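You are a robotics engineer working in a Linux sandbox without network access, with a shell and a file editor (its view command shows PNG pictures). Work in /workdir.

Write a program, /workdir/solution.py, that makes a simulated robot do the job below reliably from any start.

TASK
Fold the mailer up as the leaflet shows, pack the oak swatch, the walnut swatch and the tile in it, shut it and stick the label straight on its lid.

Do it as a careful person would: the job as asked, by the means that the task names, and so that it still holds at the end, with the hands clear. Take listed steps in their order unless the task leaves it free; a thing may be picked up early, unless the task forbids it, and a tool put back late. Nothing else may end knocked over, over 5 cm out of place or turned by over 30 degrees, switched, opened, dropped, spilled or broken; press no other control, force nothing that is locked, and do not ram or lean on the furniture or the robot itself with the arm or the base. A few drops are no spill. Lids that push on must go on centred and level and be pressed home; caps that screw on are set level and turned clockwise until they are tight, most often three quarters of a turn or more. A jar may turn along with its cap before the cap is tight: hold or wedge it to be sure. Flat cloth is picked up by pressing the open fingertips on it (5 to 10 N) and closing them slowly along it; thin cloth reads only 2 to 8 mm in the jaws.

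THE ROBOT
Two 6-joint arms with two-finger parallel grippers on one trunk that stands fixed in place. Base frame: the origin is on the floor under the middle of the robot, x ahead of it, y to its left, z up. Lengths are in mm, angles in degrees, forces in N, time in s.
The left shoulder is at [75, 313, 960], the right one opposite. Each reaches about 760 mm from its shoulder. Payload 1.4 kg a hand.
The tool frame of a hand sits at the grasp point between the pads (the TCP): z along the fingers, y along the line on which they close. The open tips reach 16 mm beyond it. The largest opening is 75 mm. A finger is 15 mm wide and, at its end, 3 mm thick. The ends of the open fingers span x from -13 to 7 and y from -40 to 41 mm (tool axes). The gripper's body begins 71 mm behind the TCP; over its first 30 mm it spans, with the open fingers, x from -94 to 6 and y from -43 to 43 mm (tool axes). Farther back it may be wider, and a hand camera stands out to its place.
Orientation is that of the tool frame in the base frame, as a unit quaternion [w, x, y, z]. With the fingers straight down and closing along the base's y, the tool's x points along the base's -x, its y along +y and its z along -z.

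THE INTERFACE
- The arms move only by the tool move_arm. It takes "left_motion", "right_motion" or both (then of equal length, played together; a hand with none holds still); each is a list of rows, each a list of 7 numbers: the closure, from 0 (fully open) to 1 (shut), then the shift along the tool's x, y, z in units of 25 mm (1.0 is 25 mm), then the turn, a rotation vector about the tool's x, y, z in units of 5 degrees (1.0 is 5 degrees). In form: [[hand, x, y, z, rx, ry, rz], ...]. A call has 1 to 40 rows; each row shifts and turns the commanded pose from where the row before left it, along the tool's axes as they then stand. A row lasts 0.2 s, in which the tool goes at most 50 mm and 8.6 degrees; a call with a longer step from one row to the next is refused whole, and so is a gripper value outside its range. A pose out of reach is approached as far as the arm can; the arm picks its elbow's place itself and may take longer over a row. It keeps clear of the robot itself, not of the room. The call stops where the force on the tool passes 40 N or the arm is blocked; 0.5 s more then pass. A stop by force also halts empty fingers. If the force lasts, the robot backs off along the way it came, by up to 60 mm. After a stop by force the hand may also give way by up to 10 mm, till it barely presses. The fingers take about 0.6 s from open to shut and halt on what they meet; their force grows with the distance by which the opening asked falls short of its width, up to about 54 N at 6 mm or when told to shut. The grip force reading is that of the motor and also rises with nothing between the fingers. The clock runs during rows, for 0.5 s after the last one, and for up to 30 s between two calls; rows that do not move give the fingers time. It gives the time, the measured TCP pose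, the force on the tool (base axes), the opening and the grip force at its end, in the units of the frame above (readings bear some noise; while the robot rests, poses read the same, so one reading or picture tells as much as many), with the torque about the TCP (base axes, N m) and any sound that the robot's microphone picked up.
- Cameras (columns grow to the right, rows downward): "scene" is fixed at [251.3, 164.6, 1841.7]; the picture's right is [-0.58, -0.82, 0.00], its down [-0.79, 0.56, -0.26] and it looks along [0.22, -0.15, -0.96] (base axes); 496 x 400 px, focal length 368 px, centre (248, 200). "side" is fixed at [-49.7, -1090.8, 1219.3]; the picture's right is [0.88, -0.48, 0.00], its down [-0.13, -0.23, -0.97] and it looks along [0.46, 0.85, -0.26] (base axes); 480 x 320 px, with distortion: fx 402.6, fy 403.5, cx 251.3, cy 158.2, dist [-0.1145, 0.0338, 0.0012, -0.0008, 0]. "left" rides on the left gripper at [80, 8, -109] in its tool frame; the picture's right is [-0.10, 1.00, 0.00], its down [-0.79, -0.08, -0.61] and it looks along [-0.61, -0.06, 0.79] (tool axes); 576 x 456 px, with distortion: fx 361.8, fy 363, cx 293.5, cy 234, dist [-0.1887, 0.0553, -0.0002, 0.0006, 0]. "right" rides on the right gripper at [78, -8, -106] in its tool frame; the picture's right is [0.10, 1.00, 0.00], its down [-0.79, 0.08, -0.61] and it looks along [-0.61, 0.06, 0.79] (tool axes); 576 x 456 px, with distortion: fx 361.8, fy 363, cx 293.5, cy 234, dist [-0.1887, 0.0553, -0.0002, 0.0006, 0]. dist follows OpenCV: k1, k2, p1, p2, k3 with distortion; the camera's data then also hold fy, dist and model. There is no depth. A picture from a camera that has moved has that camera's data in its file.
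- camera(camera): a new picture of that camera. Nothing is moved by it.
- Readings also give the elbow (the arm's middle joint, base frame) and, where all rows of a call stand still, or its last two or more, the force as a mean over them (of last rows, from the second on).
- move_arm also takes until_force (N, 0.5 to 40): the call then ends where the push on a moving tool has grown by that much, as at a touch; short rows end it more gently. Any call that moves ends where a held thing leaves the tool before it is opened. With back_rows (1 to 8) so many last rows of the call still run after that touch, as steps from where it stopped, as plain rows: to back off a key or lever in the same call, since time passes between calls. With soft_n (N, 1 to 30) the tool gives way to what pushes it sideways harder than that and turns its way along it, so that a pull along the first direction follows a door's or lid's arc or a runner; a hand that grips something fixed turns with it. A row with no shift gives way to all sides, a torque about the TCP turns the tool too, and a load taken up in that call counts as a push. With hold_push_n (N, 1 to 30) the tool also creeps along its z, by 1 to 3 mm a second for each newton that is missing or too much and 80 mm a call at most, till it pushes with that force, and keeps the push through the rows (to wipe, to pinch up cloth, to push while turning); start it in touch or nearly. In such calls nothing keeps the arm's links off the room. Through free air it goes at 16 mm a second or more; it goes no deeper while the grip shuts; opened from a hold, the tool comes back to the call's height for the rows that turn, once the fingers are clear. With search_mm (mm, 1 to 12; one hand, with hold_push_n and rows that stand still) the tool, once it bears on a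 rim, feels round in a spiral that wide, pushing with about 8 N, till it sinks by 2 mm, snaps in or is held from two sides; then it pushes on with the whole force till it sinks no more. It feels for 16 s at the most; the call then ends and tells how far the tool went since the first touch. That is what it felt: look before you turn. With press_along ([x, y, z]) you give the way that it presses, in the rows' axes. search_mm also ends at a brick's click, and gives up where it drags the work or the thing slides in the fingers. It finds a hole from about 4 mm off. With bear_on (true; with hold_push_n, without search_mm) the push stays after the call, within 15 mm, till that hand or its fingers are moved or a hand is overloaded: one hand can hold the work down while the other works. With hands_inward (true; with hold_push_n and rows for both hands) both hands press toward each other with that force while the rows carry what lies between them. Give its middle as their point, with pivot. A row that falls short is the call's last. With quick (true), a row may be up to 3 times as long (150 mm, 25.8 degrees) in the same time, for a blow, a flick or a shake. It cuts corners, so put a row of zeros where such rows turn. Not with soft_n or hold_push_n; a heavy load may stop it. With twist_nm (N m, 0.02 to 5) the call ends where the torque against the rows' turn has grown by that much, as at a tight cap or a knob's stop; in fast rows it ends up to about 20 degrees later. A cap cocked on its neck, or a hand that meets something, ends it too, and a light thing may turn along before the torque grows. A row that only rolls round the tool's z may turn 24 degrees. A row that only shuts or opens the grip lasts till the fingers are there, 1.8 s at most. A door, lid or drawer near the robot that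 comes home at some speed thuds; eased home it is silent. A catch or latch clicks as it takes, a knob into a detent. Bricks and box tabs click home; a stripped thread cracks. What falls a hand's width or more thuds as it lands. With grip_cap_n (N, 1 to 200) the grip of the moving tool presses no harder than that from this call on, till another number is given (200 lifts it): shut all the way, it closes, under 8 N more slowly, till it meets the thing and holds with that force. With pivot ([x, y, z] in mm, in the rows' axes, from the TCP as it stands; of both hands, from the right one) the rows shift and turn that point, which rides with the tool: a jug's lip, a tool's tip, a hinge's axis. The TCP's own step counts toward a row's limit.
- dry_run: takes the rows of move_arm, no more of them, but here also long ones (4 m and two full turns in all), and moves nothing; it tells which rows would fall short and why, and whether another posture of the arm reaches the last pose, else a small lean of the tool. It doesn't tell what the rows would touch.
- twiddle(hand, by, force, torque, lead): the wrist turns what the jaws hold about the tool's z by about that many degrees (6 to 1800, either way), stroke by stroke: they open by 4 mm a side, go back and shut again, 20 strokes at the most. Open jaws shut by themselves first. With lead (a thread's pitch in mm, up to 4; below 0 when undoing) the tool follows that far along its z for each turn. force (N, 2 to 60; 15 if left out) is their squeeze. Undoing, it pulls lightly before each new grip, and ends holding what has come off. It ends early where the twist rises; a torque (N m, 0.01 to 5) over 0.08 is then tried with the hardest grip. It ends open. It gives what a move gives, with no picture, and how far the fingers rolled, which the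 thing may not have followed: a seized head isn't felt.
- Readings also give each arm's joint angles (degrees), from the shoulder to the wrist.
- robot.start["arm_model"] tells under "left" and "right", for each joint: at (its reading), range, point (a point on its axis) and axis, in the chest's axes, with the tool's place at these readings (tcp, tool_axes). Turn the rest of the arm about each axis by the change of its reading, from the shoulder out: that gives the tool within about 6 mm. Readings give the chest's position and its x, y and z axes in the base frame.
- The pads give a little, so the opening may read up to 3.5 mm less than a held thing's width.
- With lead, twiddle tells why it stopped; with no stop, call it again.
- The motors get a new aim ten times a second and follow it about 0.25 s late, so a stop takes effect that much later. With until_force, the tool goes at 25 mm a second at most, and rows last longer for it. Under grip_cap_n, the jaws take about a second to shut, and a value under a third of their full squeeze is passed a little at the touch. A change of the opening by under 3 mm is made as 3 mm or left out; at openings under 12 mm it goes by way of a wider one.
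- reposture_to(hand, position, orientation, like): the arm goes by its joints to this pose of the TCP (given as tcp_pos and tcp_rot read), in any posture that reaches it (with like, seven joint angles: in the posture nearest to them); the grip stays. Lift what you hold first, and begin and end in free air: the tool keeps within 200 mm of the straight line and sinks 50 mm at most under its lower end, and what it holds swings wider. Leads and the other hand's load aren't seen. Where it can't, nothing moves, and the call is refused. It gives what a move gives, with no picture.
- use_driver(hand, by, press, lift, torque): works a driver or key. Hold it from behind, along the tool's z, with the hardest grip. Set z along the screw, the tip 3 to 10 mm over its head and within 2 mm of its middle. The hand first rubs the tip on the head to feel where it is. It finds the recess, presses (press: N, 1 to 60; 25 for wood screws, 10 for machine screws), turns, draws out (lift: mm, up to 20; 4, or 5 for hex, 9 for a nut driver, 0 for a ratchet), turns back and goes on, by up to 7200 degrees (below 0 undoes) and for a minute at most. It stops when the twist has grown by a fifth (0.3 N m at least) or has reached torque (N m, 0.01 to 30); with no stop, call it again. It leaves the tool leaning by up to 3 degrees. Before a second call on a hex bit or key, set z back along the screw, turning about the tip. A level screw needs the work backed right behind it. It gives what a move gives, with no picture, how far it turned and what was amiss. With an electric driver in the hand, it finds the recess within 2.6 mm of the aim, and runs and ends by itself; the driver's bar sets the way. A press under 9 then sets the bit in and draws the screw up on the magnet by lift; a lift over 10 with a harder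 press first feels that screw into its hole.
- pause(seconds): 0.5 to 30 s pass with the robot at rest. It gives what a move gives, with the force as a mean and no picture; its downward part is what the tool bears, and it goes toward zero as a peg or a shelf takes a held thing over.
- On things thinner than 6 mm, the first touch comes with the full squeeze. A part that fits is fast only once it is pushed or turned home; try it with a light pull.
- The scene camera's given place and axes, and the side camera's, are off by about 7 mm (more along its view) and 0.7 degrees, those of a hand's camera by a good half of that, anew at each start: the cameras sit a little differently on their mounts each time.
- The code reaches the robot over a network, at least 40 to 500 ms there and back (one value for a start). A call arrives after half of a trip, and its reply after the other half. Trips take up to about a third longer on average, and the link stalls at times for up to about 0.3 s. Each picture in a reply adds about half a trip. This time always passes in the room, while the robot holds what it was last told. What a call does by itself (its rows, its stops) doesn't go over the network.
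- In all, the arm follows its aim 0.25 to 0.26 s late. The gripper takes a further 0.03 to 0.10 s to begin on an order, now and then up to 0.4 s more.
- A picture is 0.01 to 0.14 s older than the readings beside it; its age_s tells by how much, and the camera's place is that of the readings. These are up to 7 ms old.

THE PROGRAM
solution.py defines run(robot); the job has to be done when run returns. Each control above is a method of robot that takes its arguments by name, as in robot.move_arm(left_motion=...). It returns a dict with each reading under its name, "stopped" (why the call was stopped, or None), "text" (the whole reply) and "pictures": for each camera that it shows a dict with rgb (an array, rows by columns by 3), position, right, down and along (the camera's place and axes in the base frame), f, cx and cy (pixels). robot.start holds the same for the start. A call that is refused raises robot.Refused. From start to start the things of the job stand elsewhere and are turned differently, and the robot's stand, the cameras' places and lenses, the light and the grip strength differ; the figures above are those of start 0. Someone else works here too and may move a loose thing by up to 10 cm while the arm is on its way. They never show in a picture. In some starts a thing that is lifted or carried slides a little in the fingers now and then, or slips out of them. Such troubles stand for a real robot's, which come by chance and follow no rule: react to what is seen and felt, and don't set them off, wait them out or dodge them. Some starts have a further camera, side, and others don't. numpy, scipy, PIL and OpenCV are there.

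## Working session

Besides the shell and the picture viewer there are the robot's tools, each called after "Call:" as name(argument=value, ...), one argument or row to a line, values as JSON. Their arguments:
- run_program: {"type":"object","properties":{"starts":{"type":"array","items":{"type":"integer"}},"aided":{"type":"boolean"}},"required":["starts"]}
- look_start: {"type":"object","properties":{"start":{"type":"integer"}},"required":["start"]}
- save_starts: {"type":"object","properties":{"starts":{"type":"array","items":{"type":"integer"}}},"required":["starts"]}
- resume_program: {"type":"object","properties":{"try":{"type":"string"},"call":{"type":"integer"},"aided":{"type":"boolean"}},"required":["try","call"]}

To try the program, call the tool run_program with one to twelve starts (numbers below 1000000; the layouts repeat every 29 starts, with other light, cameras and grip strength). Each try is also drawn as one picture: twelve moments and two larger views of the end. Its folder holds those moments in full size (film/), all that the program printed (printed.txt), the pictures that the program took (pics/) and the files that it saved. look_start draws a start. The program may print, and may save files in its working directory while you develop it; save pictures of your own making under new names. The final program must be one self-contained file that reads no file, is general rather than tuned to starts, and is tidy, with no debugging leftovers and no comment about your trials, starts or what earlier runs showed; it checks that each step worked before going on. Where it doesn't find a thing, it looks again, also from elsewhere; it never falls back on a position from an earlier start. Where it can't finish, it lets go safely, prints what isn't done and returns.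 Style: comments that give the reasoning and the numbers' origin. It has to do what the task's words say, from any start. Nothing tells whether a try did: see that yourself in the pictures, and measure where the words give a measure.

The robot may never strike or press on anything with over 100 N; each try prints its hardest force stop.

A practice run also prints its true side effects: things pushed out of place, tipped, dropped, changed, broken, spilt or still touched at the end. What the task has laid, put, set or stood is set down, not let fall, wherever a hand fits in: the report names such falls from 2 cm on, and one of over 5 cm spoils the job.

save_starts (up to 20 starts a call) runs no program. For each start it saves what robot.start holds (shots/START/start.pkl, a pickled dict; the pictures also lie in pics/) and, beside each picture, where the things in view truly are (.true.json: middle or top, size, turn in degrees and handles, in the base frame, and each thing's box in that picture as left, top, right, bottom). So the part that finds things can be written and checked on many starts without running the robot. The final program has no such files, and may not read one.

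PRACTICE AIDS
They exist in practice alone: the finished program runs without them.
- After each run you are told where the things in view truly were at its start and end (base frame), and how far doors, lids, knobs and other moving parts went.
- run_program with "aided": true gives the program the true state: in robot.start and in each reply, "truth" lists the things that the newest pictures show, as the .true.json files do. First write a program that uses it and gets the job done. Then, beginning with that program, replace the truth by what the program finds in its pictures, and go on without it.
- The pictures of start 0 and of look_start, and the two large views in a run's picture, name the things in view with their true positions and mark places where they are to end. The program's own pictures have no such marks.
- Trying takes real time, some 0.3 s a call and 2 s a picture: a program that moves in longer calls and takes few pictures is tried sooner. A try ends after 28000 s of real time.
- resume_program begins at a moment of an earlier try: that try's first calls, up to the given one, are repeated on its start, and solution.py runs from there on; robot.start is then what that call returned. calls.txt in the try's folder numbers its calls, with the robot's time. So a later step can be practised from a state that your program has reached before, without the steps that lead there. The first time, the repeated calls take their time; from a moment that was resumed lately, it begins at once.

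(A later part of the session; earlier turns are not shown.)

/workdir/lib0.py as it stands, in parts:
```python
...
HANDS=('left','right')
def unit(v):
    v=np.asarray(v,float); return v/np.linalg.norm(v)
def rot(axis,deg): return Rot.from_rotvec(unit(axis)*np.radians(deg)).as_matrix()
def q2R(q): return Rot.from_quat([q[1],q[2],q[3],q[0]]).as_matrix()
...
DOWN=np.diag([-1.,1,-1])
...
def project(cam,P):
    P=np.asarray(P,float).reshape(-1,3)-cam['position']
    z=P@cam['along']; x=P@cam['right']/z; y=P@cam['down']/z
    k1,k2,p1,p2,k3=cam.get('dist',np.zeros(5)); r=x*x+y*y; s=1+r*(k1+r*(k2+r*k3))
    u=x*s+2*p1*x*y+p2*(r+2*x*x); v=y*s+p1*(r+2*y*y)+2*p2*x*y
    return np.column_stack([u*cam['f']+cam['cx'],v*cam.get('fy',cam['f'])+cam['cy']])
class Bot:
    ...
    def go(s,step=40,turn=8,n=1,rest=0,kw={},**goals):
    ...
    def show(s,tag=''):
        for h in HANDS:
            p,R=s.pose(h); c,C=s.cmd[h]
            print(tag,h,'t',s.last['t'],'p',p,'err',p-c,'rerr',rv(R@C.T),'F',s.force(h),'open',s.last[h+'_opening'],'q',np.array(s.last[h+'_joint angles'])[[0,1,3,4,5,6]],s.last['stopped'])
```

```bash
cd /workdir; cat >> lib0.py <<'EOF'
LIM=np.array([[-148,173],[-88,118],[2,175],[-88,88],[2,178],[-118,118]],float)
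def ik(h,p,R):
    """joint angles (6) or None; the sign of joints 1,5,6 is that of the right arm"""
    base=np.array([60,300. if h=='left' else -300.,960])
    W=np.asarray(p,float)-166.3*R[:,2]-44*R[:,0]-base
    a=np.arctan2(W[1],W[0]); e=np.array([np.cos(a),np.sin(a),0]); n=np.array([-e[1],e[0],0])
    z=R[:,2]; u=z-n*(z@n)
    if np.linalg.norm(u)<1e-3: return None
    u=unit(u); w=np.cross(u,n)
    J=W-74*u; r=J@e-20; hh=J[2]; d=np.hypot(r,hh); L1,L2=264,np.hypot(245,60)
    if d>L1+L2-0.01 or d<20: return None
    A=np.arccos(np.clip((L1*L1+d*d-L2*L2)/(2*L1*d),-1,1)); B=np.arccos(np.clip((L1*L1+L2*L2-d*d)/(2*L1*L2),-1,1))
    q2=90-np.degrees(np.arctan2(hh,r)+A)
    q4=90+(90+np.degrees(np.arctan2(60,245))-np.degrees(B))
    q5=np.degrees(np.arctan2(-u[2],u@e))-q2-(q4-90)
    q5=(q5+180)%360-180
    q6=90-np.degrees(np.arctan2(z@n,z@u))
    y0=np.cross(z,-w); q7=np.degrees(np.arctan2(np.cross(-w,R[:,0])@z,-w@R[:,0]))
    q=np.array([np.degrees(a),q2,q4,q5,q6,q7])
    if h=='left': q[0]=-q[0]; q[4]=180-q[4]; q[5]=-q[5]
    return q
def margin(h,p,R):
    q=ik(h,p,R)
    if q is None: return -99
    return float(min((q-LIM[:,0]).min(),(LIM[:,1]-q).min(),q[2]-13.8))
EOF
python3 -c "
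from lib0 import *
for s in (0,4):
  d=pickle.load(open('shots/%d/start.pkl'%s,'rb'))
  for h in HANDS: print(ik(h,d[h+'_tcp_pos'],q2R(d[h+'_tcp_rot'])),d[h+'_joint angles'])
for y in (130,30,-70):
  for z in (900,820):
    print(y,z,ik('right',[620,y,z],rot(Y,-40)@DOWN))
for x in (400,500,600): print(ik('right',[x,0,900],rot(Y,37)@DOWN),ik('right',[x-100,0,900],rot(Y,10)@DOWN))
print(rot(Y,-40)@DOWN)
for s in range(29):
  d=pickle.load(open('shots/%d/start.pkl'%s,'rb'))
  print(s,d['left_tcp_pos'],d['right_tcp_pos'],d['left_tcp_rot'],d['right_tcp_rot'])
"

```

```text
[-40.1   3.7  97.   78.6  90.7 -39.8] [-40.2, 3.7, 0.0, 96.9, 78.7, 90.7, -39.8]
[43.9 16.8 90.9 72.3 90.2 43.8] [44.0, 16.9, 0.0, 90.9, 72.3, 90.2, 43.8]
[-37.2   3.8  92.5  82.9  90.8 -37.2] [-37.2, 3.8, 0.0, 92.5, 82.9, 90.8, -37.2]
[-31.2  25.1  79.8  74.6  90.1 -31.1] [-31.2, 25.1, 0.0, 79.8, 74.6, 90.1, -31.1]
130 900 None
130 820 None
30 900 None
30 820 None
-70 900 [ 25.3  57.1  44.1  41.6 105.9  19.9]
-70 820 [ 25.3  59.8  57.3  25.7 105.9  19.9]
None [43.9 40.6 70.1 76.5 83.1 43.4]
None None
None None
[[-0.8  0.   0.6]
 [ 0.   1.   0. ]
 [-0.6  0.  -0.8]]
0 [237.9, 489.3, 996.9] [267.0, -58.8, 954.8] [0.001, -0.003, 1.0, 0.009] [0.001, -0.001, 1.0, -0.001]
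1 [355.0, 178.7, 955.8] [297.0, -153.1, 994.2] [0.008, 0.0, 1.0, -0.001] [-0.002, 0.0, 1.0, 0.002]
2 [364.1, 265.9, 954.0] [297.0, -403.7, 952.2] [-0.003, -0.001, 1.0, -0.001] [-0.002, 0.002, 1.0, -0.008]
3 [366.8, 287.2, 954.0] [266.6, -56.8, 954.0] [-0.003, -0.001, 1.0, -0.001] [-0.001, -0.002, 1.0, -0.003]
4 [246.1, 477.8, 1015.9] [346.2, -500.1, 953.6] [0.001, 0.0, 1.0, 0.01] [0.003, 0.001, 1.0, -0.003]
5 [285.2, 274.0, 1002.8] [271.8, 23.1, 953.9] [0.001, 0.0, 1.0, 0.003] [-0.003, -0.002, 1.0, 0.002]
6 [374.3, 208.6, 954.2] [272.9, -448.1, 1013.6] [0.001, -0.001, 1.0, 0.006] [0.003, 0.002, 1.0, -0.008]
7 [345.7, 191.0, 954.9] [319.1, -101.9, 954.8] [-0.002, 0.0, 1.0, 0.002] [0.003, -0.002, 1.0, -0.001]
8 [339.4, 200.1, 954.5] [294.2, -413.4, 951.2] [-0.003, 0.0, 1.0, -0.003] [0.001, 0.002, 1.0, -0.007]
9 [297.9, 556.5, 955.4] [312.2, -115.4, 955.2] [0.0, 0.0, 1.0, 0.006] [-0.002, -0.001, 1.0, 0.004]
10 [323.2, 529.2, 955.3] [254.8, -96.2, 1008.3] [0.0, -0.002, 1.0, 0.008] [-0.001, -0.001, 1.0, 0.004]
11 [294.1, 156.5, 976.6] [350.2, -490.0, 955.1] [0.0, 0.002, 1.0, -0.004] [0.001, 0.002, 1.0, -0.009]
12 [260.7, 588.8, 955.7] [267.0, -58.0, 954.4] [-0.002, -0.001, 1.0, 0.007] [0.001, -0.001, 1.0, -0.002]
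13 [336.4, 206.2, 954.4] [269.0, -48.6, 954.4] [-0.002, 0.0, 1.0, -0.003] [0.0, -0.002, 1.0, -0.003]
14 [245.6, 597.2, 955.9] [272.6, 2.2, 954.4] [-0.003, -0.001, 1.0, 0.008] [-0.002, -0.002, 1.0, 0.002]
15 [298.2, 151.1, 1021.2] [265.0, -63.4, 1008.5] [-0.002, -0.001, 1.0, -0.002] [-0.003, -0.002, 1.0, 0.0]
16 [280.3, 276.9, 994.9] [272.8, -17.8, 954.0] [0.0, 0.0, 1.0, -0.003] [0.001, -0.002, 1.0, -0.001]
17 [301.5, 255.5, 981.4] [327.7, -72.9, 954.3] [0.0, 0.0, 1.0, 0.001] [0.004, -0.001, 1.0, 0.001]
18 [282.0, 277.1, 997.7] [271.9, -30.3, 954.1] [0.0, -0.001, 1.0, 0.003] [0.001, -0.002, 1.0, -0.002]
19 [273.1, 448.2, 978.6] [286.5, -172.9, 992.2] [-0.003, -0.001, 1.0, 0.005] [0.001, 0.001, 1.0, 0.003]
20 [240.7, 489.4, 1025.8] [268.5, -52.7, 954.4] [-0.002, -0.001, 1.0, 0.01] [0.002, -0.001, 1.0, -0.001]
21 [233.5, 496.8, 981.3] [267.1, -55.9, 954.5] [-0.001, 0.0, 1.0, 0.006] [-0.001, -0.002, 1.0, -0.005]
22 [309.1, 249.3, 954.7] [319.2, -90.1, 955.0] [0.006, -0.001, 1.0, -0.001] [-0.004, -0.003, 1.0, 0.005]
23 [260.0, 463.1, 1010.4] [353.4, -178.1, 954.5] [0.001, -0.001, 1.0, 0.009] [0.001, 0.0, 1.0, 0.003]
24 [302.7, 141.1, 1003.6] [320.4, -95.1, 954.4] [-0.002, 0.0, 1.0, -0.003] [0.0, -0.003, 1.0, -0.003]
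25 [203.7, 518.5, 990.2] [300.6, -394.2, 951.9] [-0.002, -0.001, 1.0, 0.009] [-0.002, 0.001, 1.0, -0.006]
26 [303.9, 137.7, 954.9] [318.9, -99.3, 954.8] [-0.001, 0.001, 1.0, 0.003] [0.0, -0.003, 1.0, -0.002]
27 [300.4, 145.3, 977.6] [305.0, -128.1, 976.1] [-0.003, 0.0, 1.0, -0.001] [-0.01, -0.002, 1.0, -0.003]
28 [310.4, 244.2, 955.6] [271.0, -38.7, 954.3] [-0.001, 0.0, 1.0, 0.001] [0.002, -0.002, 1.0, -0.001]
```

```bash
cd /workdir; cat > e1.py <<'EOF'
def T(az,tilt,roll=0): return rot(Z,az)@rot(Y,-tilt)@DOWN@rot(Z,roll)
def run(robot):
    b=Bot(robot)
    r=b.go(left=([330,330,950],DOWN),right=([330,-330,950],DOWN)); b.show('a'); print(r['text']); print(list(r.keys()), list(r['pictures']))
    for i in range(3):
        r=b.go(left=([330,330,950],DOWN),right=([330,-330,950],DOWN)); b.show('still')
    r=robot.camera(camera='scene'); print(r['text'], list(r.keys()))
    for p,R in (([720,-80,900],T(10,55)),([720,-80,830],T(10,55)),([500,-100,900],T(10,20)),([400,-30,880],T(0,-15)),([440,-100,850],T(40,-15)),([430,-300,900],T(0,10)),([530,-320,880],T(0,20)),([550,-320,820],T(0,50)),([400,-320,950],T(0,20))):
        print(ik('right',p,R))
        b.go(right=(p,R,0)); b.show('v'); robot.camera(camera='right')
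    for p,R in (([720,100,900],T(-10,55)),([720,100,830],T(-10,55)),([500,200,900],T(-10,20))):
        print(ik('left',p,R))
        b.go(left=(p,R,0)); b.show('v'); robot.camera(camera='left')
    # look at one gripper with the other
    for roll in (0,45,-45):
      for g in (0,1):
        b.go(left=([400,120,880],T(-90,45),0),right=([400,-80,870],T(roll,0),g),rest=3); b.show('g'); robot.camera(camera='left')
    robot.camera(camera='side')
EOF
cat lib0.py e1.py > solution.py
```

```text
(no output)
```

Call:
run_program(
  starts=[0],
  aided=true,
)

```text
start 0: the program ran to its end; ended at 42 s after 42 calls; force stops 0; side effects: none; picture: runs/003_start0/film.png
truly, at the start (base frame, mm): mailer middle [438.0, -3.0, 741.0], turned -88.0 degrees; oak swatch middle [640.0, 194.0, 748.0], turned 129.0 degrees; mailer inside top [442.0, -2.0, 743.0], turned -88.0 degrees; walnut swatch middle [683.0, 360.0, 748.0], turned 10.0 degrees; tile middle [446.0, 298.0, 748.0], turned 61.0 degrees; label middle [642.0, -330.0, 815.0], turned -105.0 degrees; mailer front wall middle [350.0, -5.0, 741.0], turned to -0.0 degrees (shut 90.0, open 0.0); mailer right front ear middle [355.0, -120.0, 741.0], turned to -0.0 degrees (shut 90.0, open 0.0); mailer left front ear middle [348.0, 110.0, 741.0], turned to -0.0 degrees (shut 90.0, open 0.0); mailer right outer wall middle [442.0, -127.0, 741.0], turned to -0.0 degrees (shut 90.0, open 0.0); mailer right wall top middle [443.0, -162.0, 741.0], turned to 0.0 degrees (shut 90.0, open 0.0); mailer right inner wall middle [444.0, -197.0, 741.0], turned to 0.0 degrees (shut 90.0, open 0.0); mailer left outer wall middle [434.0, 122.0, 741.0], turned to -0.0 degrees (shut 90.0, open 0.0); mailer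 back wall middle [526.0, 0.0, 741.0], turned to -0.0 degrees (shut 90.0, open 0.0); mailer right back ear middle [528.0, -115.0, 741.0], turned to 0.0 degrees (shut 90.0, open 0.0); mailer left wall top middle [433.0, 157.0, 741.0], turned to 0.0 degrees (shut 90.0, open 0.0)
truly, at the end (base frame, mm): mailer middle [438.0, -3.0, 741.0], turned -88.0 degrees; oak swatch middle [640.0, 194.0, 748.0], turned 129.0 degrees; mailer inside top [442.0, -2.0, 743.0], turned -88.0 degrees; walnut swatch middle [683.0, 360.0, 748.0], turned 10.0 degrees; tile middle [446.0, 298.0, 748.0], turned 61.0 degrees; label middle [642.0, -330.0, 815.0], turned -105.0 degrees; mailer left outer wall middle [434.0, 122.0, 741.0], turned to -0.0 degrees (shut 90.0, open 0.0); mailer left front ear middle [348.0, 110.0, 741.0], turned to -0.0 degrees (shut 90.0, open 0.0); mailer front wall middle [350.0, -5.0, 741.0], turned to -0.0 degrees (shut 90.0, open 0.0); mailer left inner wall middle [432.0, 192.0, 741.0], turned to 0.0 degrees (shut 90.0, open 0.0); mailer right front ear middle [355.0, -120.0, 741.0], turned to -0.0 degrees (shut 90.0, open 0.0); mailer right outer wall middle [442.0, -127.0, 741.0], turned to -0.0 degrees (shut 90.0, open 0.0); mailer left back ear middle [521.0, 115.0, 741.0], turned to 0.0 degrees (shut 90.0, open 0.0); mailer back wall middle [526.0, 0.0, 741.0], turned to -0.0 degrees (shut 90.0, open 0.0); mailer right wall top middle [443.0, -162.0, 741.0], turned to 0.0 degrees (shut 90.0, open 0.0); mailer right back ear middle [528.0, -115.0, 741.0], turned to 0.0 degrees (shut 90.0, open 0.0)
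truly, parts that move: mailer front wall turns from 90 (shut) to 0 (open) degrees: -0 at the start, -0 to -0 on the way, -0 at the end; mailer right front ear turns from 90 (shut) to 0 (open) degrees: -0 at the start, -0 to -0 on the way, -0 at the end; mailer left front ear turns from 90 (shut) to 0 (open) degrees: -0 at the start, -0 to -0 on the way, -0 at the end; mailer right outer wall turns from 90 (shut) to 0 (open) degrees: -0 at the start, -0 to -0 on the way, -0 at the end; mailer right wall top turns from 90 (shut) to 0 (open) degrees: 0 at the start, 0 to 0 on the way, 0 at the end; mailer right inner wall turns from 90 (shut) to 0 (open) degrees: 0 at the start, 0 to 0 on the way, 0 at the end; mailer left outer wall turns from 90 (shut) to 0 (open) degrees: -0 at the start, -0 to -0 on the way, -0 at the end; mailer back wall turns from 90 (shut) to 0 (open) degrees: -0 at the start, -0 to -0 on the way, -0 at the end
1.2] None
[18.2 71.4 41.6 12.3 96.7  4.7]
v left t 24.1 p [724.4  99.6 843.2] err [ 4.4 -0.4 13.2] rerr [-0.8 -1.6  0.1] F [-8.9  4.9  1.3] open 75.0 q [18.  70.4 41.6 11.6 96.5  4.9] None
v right t 24.1 p [ 266.2 -234.6  951.5] err [-133.8   85.4    1.5] rerr [  3.3  -8.5 -30.7] F [-0.5 -0.3 -1.1] open 75.0 q [ 23.  -26.5 132.2  53.4 108.5  51.2] None
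[12.9 32.5 80.9 46.7 91.   2.7]
v left t 26.2 p [501.7 198.8 900.3] err [ 1.7 -1.2  0.3] rerr [-0.1 -0.5  0.2] F [ 7.4 -2.5  1.2] open 75.0 q [13.  32.4 80.9 46.2 91.1  3. ] None
v right t 26.2 p [ 266.2 -234.4  951.6] err [-133.8   85.6    1.6] rerr [  3.3  -8.5 -30.7] F [ 0.3 -1.1 -0.7] open 75.0 q [ 23.  -26.5 132.1  53.4 108.5  51.3] None
g left t 29.7 p [401.2 120.3 882.3] err [1.2 0.3 2.3] rerr [-0.2 -0.5  0.4] F [ 0.4 -0.5  0.4] open 75.0 q [ 15.3  18.5 110.7  35.1  47.  -68.3] None
g right t 29.7 p [399.6 -28.3 902.4] err [-0.4 51.7 32.4] rerr [  3.7  -9.1 -30.9] F [-1.8 -1.5 -0.5] open 75.0 q [35.2 33.7 77.8 60.  94.6 65.8] None
g left t 31.7 p [401.1 120.3 882.2] err [1.1 0.3 2.2] rerr [-0.2 -0.5  0.4] F [ 0.4 -0.3  0.8] open 75.0 q [ 15.3  18.5 110.7  35.1  47.  -68.3] None
g right t 31.7 p [399.5 -27.5 902.1] err [-0.5 52.5 32.1] rerr [  3.6  -8.8 -30.9] F [-0.7 -0.3 -0.3] open 0.0 q [35.2 33.9 77.5 60.2 94.4 65.8] None
g left t 34.2 p [401.  120.3 882.1] err [1.  0.3 2.1] rerr [-0.2 -0.4  0.4] F [0.1 0.  0.3] open 75.0 q [ 15.3  18.5 110.7  35.1  47.  -68.3] None
g right t 34.2 p [400.2 -26.1 900. ] err [ 0.2 53.9 30. ] rerr [  3.9  -8.6 -31.4] F [-0.4 -0.9 -0.6] open 75.0 q [38.2 40.3 67.3 64.3 94.6 24.4] None
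g left t 36.5 p [400.9 120.2 882.1] err [0.9 0.2 2.1] rerr [-0.2 -0.4  0.4] F [0.  1.4 0.8] open 75.0 q [ 15.3  18.5 110.7  35.1  47.  -68.3] None
g right t 36.5 p [400.4 -26.4 899. ] err [ 0.4 53.6 29. ] rerr [  3.8  -8.5 -31.1] F [0.9 0.8 0.2] open 0.0 q [38.2 40.4 67.3 64.2 94.5 24. ] None
g left t 40.3 p [400.8 120.2 882. ] err [0.8 0.2 2. ] rerr [-0.2 -0.4  0.4] F [-0.1  0.3  1.4] open 75.0 q [ 15.3  18.5 110.7  35.1  47.  -68.3] None
g right t 40.3 p [399.4 -26.8 896.4] err [-0.6 53.2 26.4] rerr [  3.4  -8.2 -30.8] F [ 1.2  1.5 -0.3] open 74.8 q [ 35.   27.4  90.   54.9  94.1 110.6] None
g left t 42.2 p [400.8 120.1 881.9] err [0.8 0.1 1.9] rerr [-0.2 -0.4  0.4] F [0.3 0.9 0.7] open 75.0 q [ 15.3  18.6 110.8  35.1  47.  -68.3] None
g right t 42.2 p [399.4 -26.7 896.4] err [-0.6 53.3 26.4] rerr [  3.4  -8.2 -30.8] F [1.  0.5 0. ] open 0.0 q [ 35.   27.4  90.   54.9  94.1 110.5] None
```

```bash
cd /workdir; ls runs/003_start0 runs/003_start0/pics | head -90 | tr '\n' ' '; head -c 7000 runs/003_start0/printed.txt; head -20 runs/003_start0/calls.txt
```

```text
runs/003_start0: calls.txt film film.png pics printed.txt solution.py  runs/003_start0/pics: 000_left.json 000_left.png 000_right.json 000_right.png 000_scene.json 000_scene.png 000_side.json 000_side.png 005_scene.json 005_scene.png 007_right.json 007_right.png 009_right.json 009_right.png 012_right.json 012_right.png 014_right.json 014_right.png 016_right.json 016_right.png 018_right.json 018_right.png 021_right.json 021_right.png 023_right.json 023_right.png 025_right.json 025_right.png 028_left.json 028_left.png 030_left.json 030_left.png 032_left.json 032_left.png 035_left.json 035_left.png 037_left.json 037_left.png 039_left.json 039_left.png 042_left.json 042_left.png 044_left.json 044_left.png 047_left.json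 047_left.png 048_side.json 048_side.png a left t 2.0 p [328.8 329.9 948.4] err [-1.2 -0.1 -1.6] rerr [-0.1  0.3 -0.1] F [-3.5  1.6 -1.2] open 75.0 q [ -5.5   9.8 101.1  69.3  90.   -5.5] None
a right t 2.0 p [ 327.  -330.8  949.6] err [-3.  -0.8 -0.4] rerr [-0.2 -0.  -0.2] F [-3.8  1.1 -1.9] open 75.0 q [ -5.6   9.3 101.5  69.3  90.2  -5.4] None
t: 2.0
left_tcp_pos: [328.8, 329.9, 948.4]
left_tcp_rot: [-0.003, 0.001, 1.0, -0.001]
left_ft_force: [-3.5, 1.6, -1.2]
left_ft_torque: [-0.03, 0.03, -0.06]
left_opening: 75.0
left_finger_force: 0.0
left_joint angles: [-5.5, 9.8, 0.0, 101.1, 69.3, 90.0, -5.5]
left_elbow: [125.0, 306.1, 1220.0]
right_tcp_pos: [327.0, -330.8, 949.6]
right_tcp_rot: [0.0, 0.002, 1.0, -0.002]
right_ft_force: [-3.8, 1.1, -1.9]
right_ft_torque: [-0.02, -0.02, -0.07]
right_opening: 75.0
right_finger_force: 0.0
right_joint angles: [-5.6, 9.3, 0.0, 101.5, 69.3, 90.2, -5.4]
right_elbow: [121.9, -306.0, 1221.0]
left joints allow a turn about the tool's z of: [120.0, -130.0]
right joints allow a turn about the tool's z of: [130.0, -120.0]
chest position: [0.0, -0.1, 959.9]
chest axes: [[1.0, 0.0, 0.0], [0.0, 1.0, 0.0], [0.0, 0.0, 1.0]]
['stopped', 'text', 't', 'left_tcp_pos', 'left_tcp_rot', 'left_ft_force', 'left_ft_torque', 'left_opening', 'left_finger_force', 'left_joint angles', 'left_elbow', 'right_tcp_pos', 'right_tcp_rot', 'right_ft_force', 'right_ft_torque', 'right_opening', 'right_finger_force', 'right_joint angles', 'right_elbow', "left joints allow a turn about the tool's z of", "right joints allow a turn about the tool's z of", 'chest position', 'chest axes', 'truth', 'pictures'] []
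still left t 2.8 p [328.7 330.  948.5] err [-1.3  0.  -1.5] rerr [-0.1  0.3 -0.1] F [-0.8  0.8 -0.7] open 75.0 q [ -5.5   9.8 101.1  69.3  90.   -5.6] None
still right t 2.8 p [ 327.3 -330.8  949.6] err [-2.7 -0.8 -0.4] rerr [-0.2 -0.1 -0.2] F [-1.8  0.3 -0.2] open 75.0 q [ -5.6   9.2 101.5  69.2  90.2  -5.4] None
still left t 3.6 p [328.7 330.  948.5] err [-1.3  0.  -1.5] rerr [-0.1  0.3 -0.1] F [-1.3  0.  -0.7] open 75.0 q [ -5.5   9.8 101.1  69.3  90.   -5.6] None
still right t 3.6 p [ 327.4 -330.8  949.6] err [-2.6 -0.8 -0.4] rerr [-0.2 -0.1 -0.2] F [-0.9  0.7 -1.6] open 75.0 q [ -5.6   9.2 101.5  69.2  90.2  -5.4] None
still left t 4.4 p [328.8 330.  948.5] err [-1.2  0.  -1.5] rerr [-0.1  0.2 -0.1] F [-1.3 -0.2  0.6] open 75.0 q [ -5.5   9.8 101.1  69.3  90.   -5.6] None
still right t 4.4 p [ 327.4 -330.8  949.6] err [-2.6 -0.8 -0.4] rerr [-0.2 -0.1 -0.2] F [-1.1  0.  -0.4] open 75.0 q [ -5.6   9.2 101.5  69.2  90.2  -5.4] None
taken ['stopped', 'text', 'taken', 'truth', 'pictures']
None
v left t 7.5 p [328.9 330.  948.6] err [-1.1  0.  -1.4] rerr [-0.1  0.2 -0.1] F [-0.9  0.3 -0.7] open 75.0 q [ -5.5   9.8 101.1  69.3  90.   -5.6] None
v right t 7.5 p [716.4 -85.3 896.7] err [-3.6 -5.3 -3.3] rerr [ 0.4  1.  -0.2] F [-1.  -0.5 -0.6] open 75.0 q [19.6 75.2 18.  33.1 97.6  6.2] None
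[20.  74.8 34.6 16.  98.2  5.8]
v left t 8.6 p [328.9 329.9 948.6] err [-1.1 -0.1 -1.4] rerr [-0.1  0.2 -0.1] F [-1.1  0.4 -0.5] open 75.0 q [ -5.5   9.8 101.1  69.3  90.   -5.6] None
v right t 8.6 p [714.8 -84.3 827.8] err [-5.2 -4.3 -2.2] rerr [ 0.4  1.  -0.2] F [-0.1  0.3  1. ] open 75.0 q [19.7 72.8 38.4 15.  97.7  6.2] None
[24.9 40.7 67.4 52.6 95.1 14.1]
v left t 10.6 p [329.  329.9 948.6] err [-1.  -0.1 -1.4] rerr [-0.1  0.2 -0.1] F [-0.7 -0.1 -0.7] open 75.0 q [ -5.4   9.8 101.1  69.3  90.   -5.6] None
v right t 10.6 p [ 497.1 -101.4  899.9] err [-2.9 -1.4 -0.1] rerr [-0.4  0.9  0.2] F [ 1.6  0.3 -0.4] open 75.0 q [24.9 41.  66.8 53.8 94.9 13.8] None
None
v left t 12.1 p [329.  330.  948.6] err [-1.   0.  -1.4] rerr [-0.1  0.2 -0.1] F [0.2 0.4 0.2] open 75.0 q [ -5.4   9.8 101.1  69.3  90.   -5.6] None
v right t 12.1 p [421.6 -51.9 890.5] err [ 21.6 -21.9  10.5] rerr [ 1.  -9.3  2.6] F [7.6 3.4 0.4] open 75.0 q [30.5 58.5 39.  87.1 86.6 27.6] None
None
v left t 13.2 p [329.1 329.9 948.6] err [-0.9 -0.1 -1.4] rerr [-0.1  0.2 -0.1] F [-0.6  0.4 -0.6] open 75.0 q [ -5.4   9.8 101.1  69.3  90.   -5.6] None
v right t 13.2 p [425.4 -62.  885.3] err [-14.6  38.   35.3] rerr [  3.8  -8.7 -31.1] F [-2.3 -0.4 -0.6] open 75.0 q [30.2 59.6 38.2 87.5 88.1 21.4] None
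[ 0.  23.7 93.3 53.1 90.   0. ]
v left t 15.1 p [329.1 329.9 948.7] err [-0.9 -0.1 -1.3] rerr [-0.1  0.2 -0.1] F [-1.6  0.1  0.1] open 75.0 q [ -5.4   9.8 101.1  69.3  90.   -5.6] None
v right t 15.1 p [ 311.3 -228.3  910.6] err [-118.7   71.7   10.6] rerr [  3.7  -8.3 -30.4] F [2.2 1.2 0.4] open 75.0 q [ 14.2  -8.5 127.9  44.4  97.8  44.1] None
[-2.5 37.8 76.8 45.4 89.1 -2.4]
v left t 16.6 p [329.2 329.9 948.7] err [-0.8 -0.1 -1.3] rerr [-0.1  0.2 -0.1] F [-2.3 -0.7  0.2] open 75.0 q [ -5.4   9.8 101.1  69.3  90.   -5.6] None
v right t 16.6 p [ 385.6 -298.1  900.6] err [-144.4   21.9   20.6] rerr [  3.7  -8.3 -30.8] F [2.4 0.3 2.3] open 75.0 q [  1.2  -0.5 125.   29.6  99.4  30.9] None
[ -2.9  31.  117.6 -18.6  87.8  -1.9]
v left t 18.1 p [329.2 329.9 948.7] err [-0.8 -0.1 -1.3] rerr [-0.1  0.2 -0.1] F [-1.2 -0.3 -0.2] open 75.0 q [ -5.4   9.8 101.1  69.3  90.   -5.6] None
v right t 18.1 p [ 414.3 -308.3  845.7] err [-135.7   11.7   25.7] rerr [  3.9  -8.6 -30.7] F [ 0.9 -0.6  2.1] open 75.0 q [  8.9   5.5 152.5 -29.8 119.2  28.1] None
[ -3.5   6.4 104.5  49.1  88.8  -3.3]
v left t 19.8 p [329.2 329.9 948.7] err [-0.8 -0.1 -1.3] rerr [-0.   0.2 -0.1] F [-0.8  0.2 -0.1] open 75.0 q [ -5.4   9.8 101.   69.3  90.   -5.6] None
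v right t 19.8 p [ 266.1 -234.5  951.4] err [-133.9   85.5    1.4] rerr [  3.3  -8.4 -30.7] F [ 0.1 -0.3 -0.6] open 75.0 q [ 23.  -26.5 132.2  53.4 108.5  51.3] None
[18.2 70.  28.3 26.9 96.7  4.7]
v left t 22.9 p [717.  102.9 892.9] err [-3.   2.9 -7.1] rerr [-0.1  1.4 -0.1] F [-3.6  2.1  0.2] open 75.0 q [17.9 70.2 28.7 27.8 96.2  4.9] None
v right t 22.9 p [ 266.2 -234.7  951.5] err [-133.8   85.3    1.5] rerr [  3.3  -8.5 -30.8] F [ 0.6  0.1 -0.3] open 75.0 q [ 23.  -26.5 132.2  53.4 108.5  51.2] None
[18.2 71.4 41.6 12.3 96.7  4.7]
v left t 24.1 p [724.4  99.6 843.2] err [ 4.4 -0.4 13.2] rerr [-0.8 -1.6  0.1] F [-8.9  4.9  1.3] open 75.0 q [18.  70.4 41.6 11.6 96.5  4.9] None
v right t 24.1 p [ 266.2 -234.6  951.5] err [-133.8   85.4    1.5] rerr [  3.3  -8.5 -30.7] F [-0.5 -0.3 -1.1] open 75.0 q [ 23.  -26.5 132.2  53.4 108.5  51.2] None
[12.9 32.5 80.9 46.7 91.   2.7]
v left t 26.2 p [501.7 198.8 900.3] err [ 1.7 -1.2  0.3] rerr [-0.1 -0.5  0.2] F [ 7.4 -2.5  1.2] open 75.0 q [13.  32.4 80.9 46.2 91.1  3. ] None
v right t 26.2 p [ 266.2 -234.4  951.6] err [-133.8   85.6    1.6] rerr [  3.3  -8.5 -30.7] F [ 0.3 -1.1 -0.7] open 75.0 q [ 23.  -26.5 132.1  53.4 108.5  51.3] None
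g left t 29.7 p [401.2 120.3 882.3] err [1.2 0.3 2.3] rerr [-0.2 -0.5  0.4] F [ 0.4 -0.5  0.4] open 75.0 q [ 15.3  18.5 110.7  35.1  47.  -68.3] None
g right t 29.7 p [399.6 -28.3 902.4] err [-0.4 51.7 32.4] rerr [  3.7  -9.1 -30.9] F [-1.8 -1.5 -0.5] open 75.0 q [35.2 33.7 77.8 60.  94.6 65.8] None
g left t 31.7 p [401.1 120.3 882.2] err [1.1 0.3 2.2] rerr [-0.2 -0.5  1 2.0 s move_arm
2 2.8 s move_arm
3 3.6 s move_arm
4 4.4 s move_arm
5 4.5 s camera
6 7.5 s move_arm
7 7.6 s camera
8 8.6 s move_arm
9 8.7 s camera
10 10.6 s move_arm
11 10.6 s camera
12 12.1 s move_arm
13 12.2 s camera
14 13.2 s move_arm
15 13.3 s camera
16 15.1 s move_arm
17 15.2 s camera
18 16.6 s move_arm
19 16.6 s camera
20 18.1 s move_arm
```

```bash
cd /workdir; cat > mont.py <<'EOF'
import sys,glob,os
from PIL import Image, ImageDraw
# usage: mont.py out cols scale files...
out,cols,sc=sys.argv[1],int(sys.argv[2]),float(sys.argv[3]); fs=sys.argv[4:]
ims=[Image.open(f).convert('RGB') for f in fs]
w=int(max(i.width for i in ims)*sc); h=int(max(i.height for i in ims)*sc)
M=Image.new('RGB',(w*cols,h*((len(ims)+cols-1)//cols)))
for k,(f,i) in enumerate(zip(fs,ims)):
    i=i.resize((int(i.width*sc),int(i.height*sc)),Image.LANCZOS); ImageDraw.Draw(i).text((3,3),os.path.basename(f),fill=(255,255,0))
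    M.paste(i,(k%cols*w,k//cols*h))
M.save(out)
EOF
cd runs/003_start0/pics; python3 ../../../mont.py ../../../v/a.png 2 1.3 007_right.png 009_right.png 028_left.png 030_left.png;  python3 ../../../mont.py ../../../v/b.png 3 0.9 012_right.png 014_right.png 016_right.png 021_right.png 023_right.png 035_left.png 037_left.png 042_left.png 047_left.png
```

```text
(no output)
```

View /workdir/v/a.png

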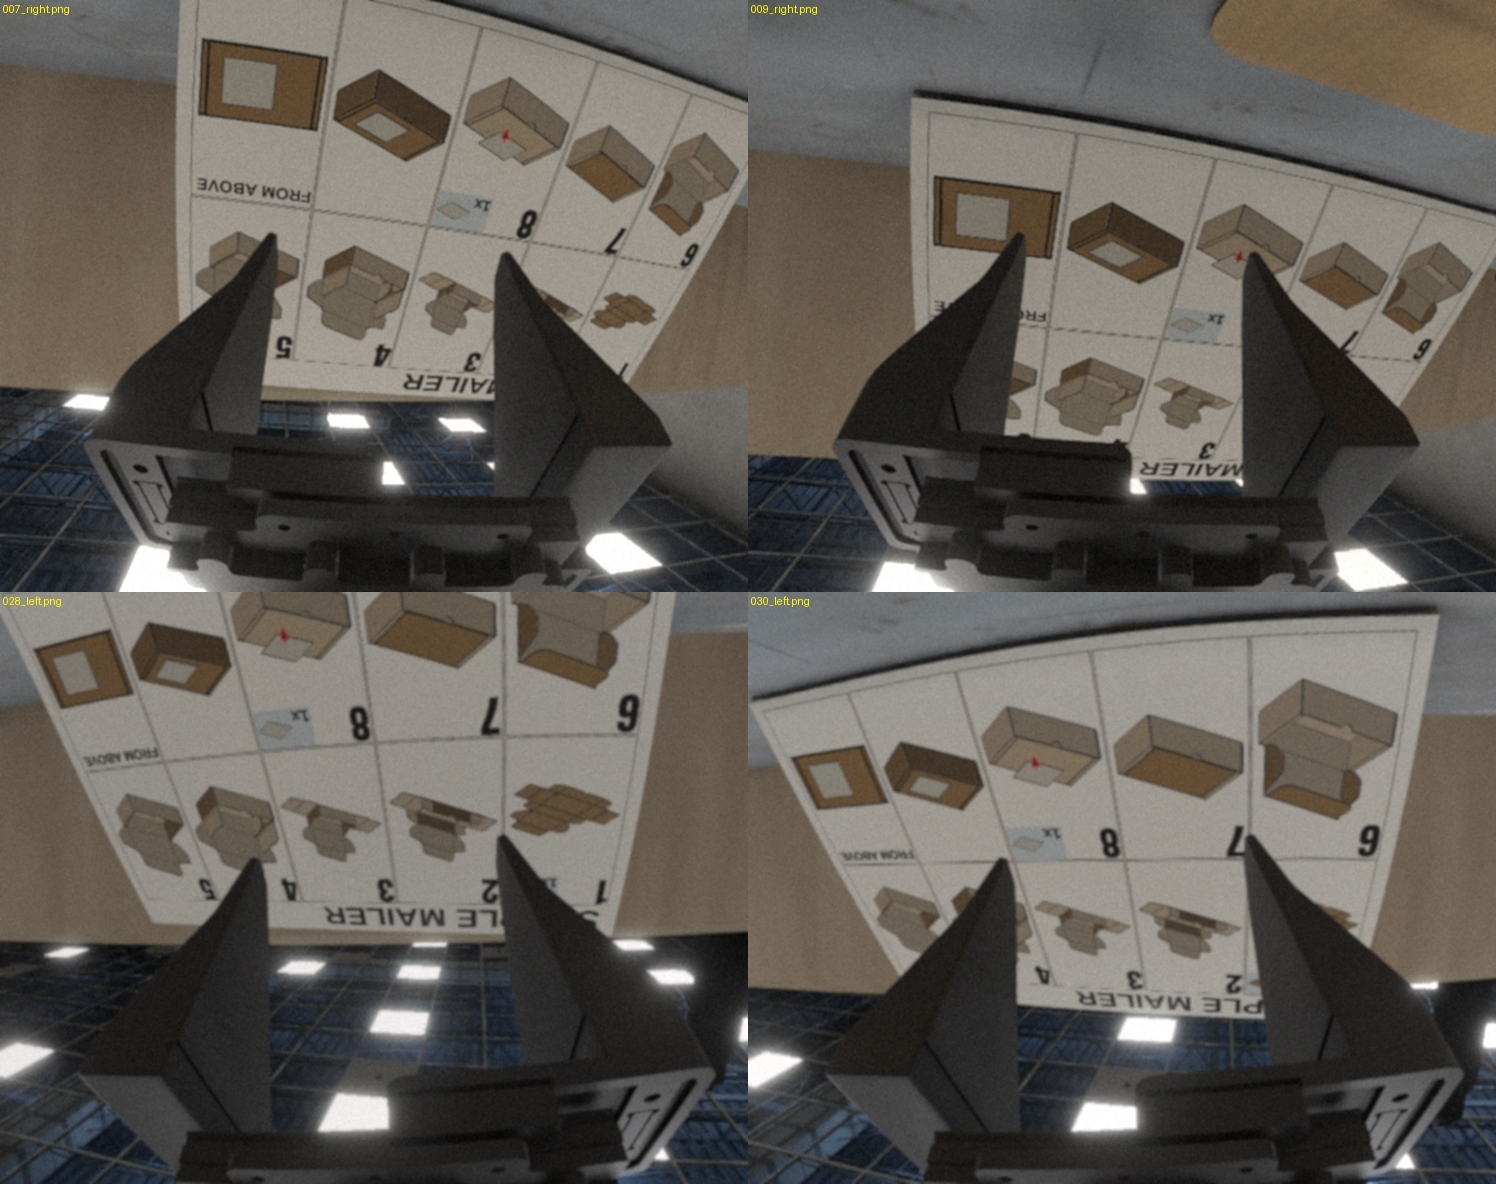

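View /workdir/v/b.png

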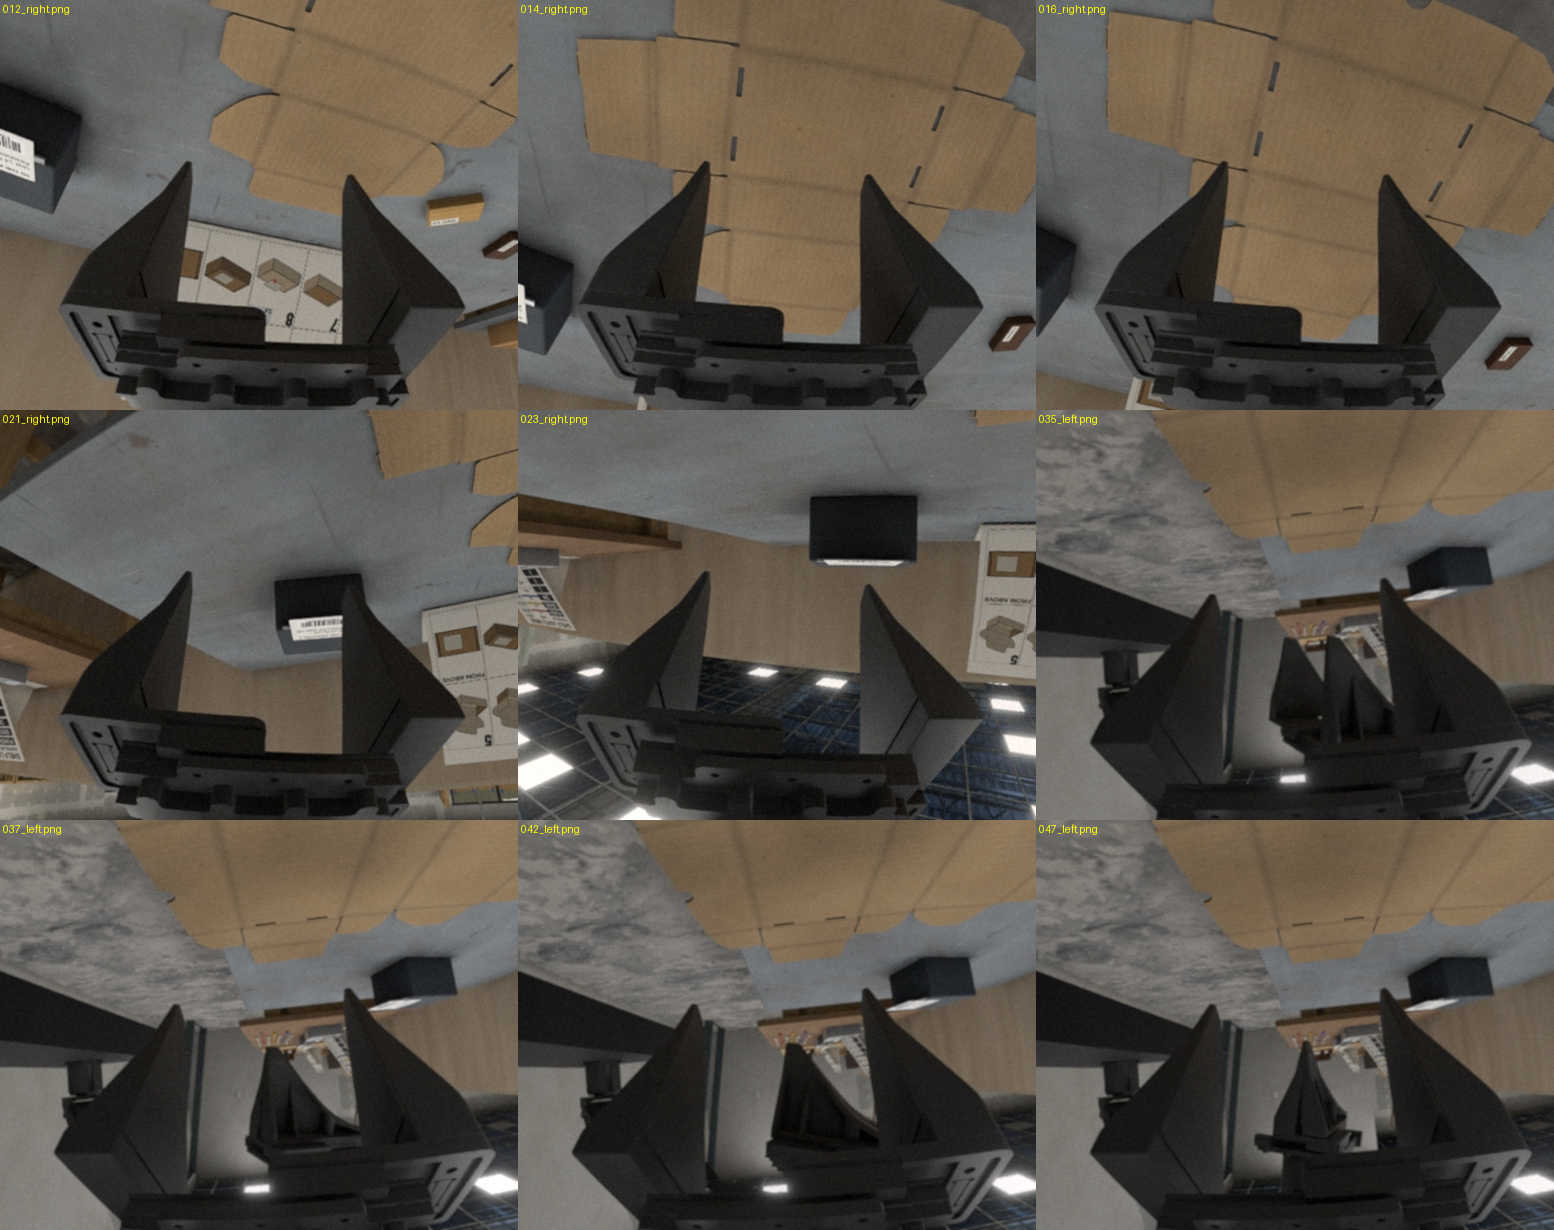

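```bash
cd /workdir; cat >> lib0.py <<'EOF'
def loadcam(path):
    c=json.load(open(path.replace('.png','.json')))
    c={k:(np.array(v,float) if isinstance(v,list) else v) for k,v in c.items()}
    c['rgb']=cv2.imread(path)[:,:,::-1].copy(); return c
def ortho(cam,o,u,v,w,h):
    g=np.stack(np.meshgrid(np.arange(w),np.arange(h)),-1).reshape(-1,2)
    P=np.asarray(o,float)+g[:,:1]*np.asarray(u,float)+g[:,1:]*np.asarray(v,float)
    m=project(cam,P).reshape(h,w,2).astype(np.float32)
    return cv2.remap(cam['rgb'],m[...,0],m[...,1],cv2.INTER_CUBIC)
EOF
python3 -c "
from lib0 import *
ims=[]
for n in ('007_right','028_left','030_left'):
  c=loadcam('runs/003_start0/pics/%s.png'%n)
  up=unit([np.sin(np.radians(30)),0,np.cos(np.radians(30))])
  ims.append(ortho(c,np.array([830,250,740])+up*320,[0,-.33,0],-up*.33,1500,1000))
for i in range(3): cv2.imwrite('v/l%d.png'%i,np.clip(ims[i][:,:,::-1]*1.4,0,255))
"; python3 mont.py v/a.png 1 1 v/l0.png v/l1.png
```

```text
[ WARN:0@1.107] global loadsave.cpp:1063 imwrite_ Unsupported depth image for selected encoder is fallbacked to CV_8U.
```

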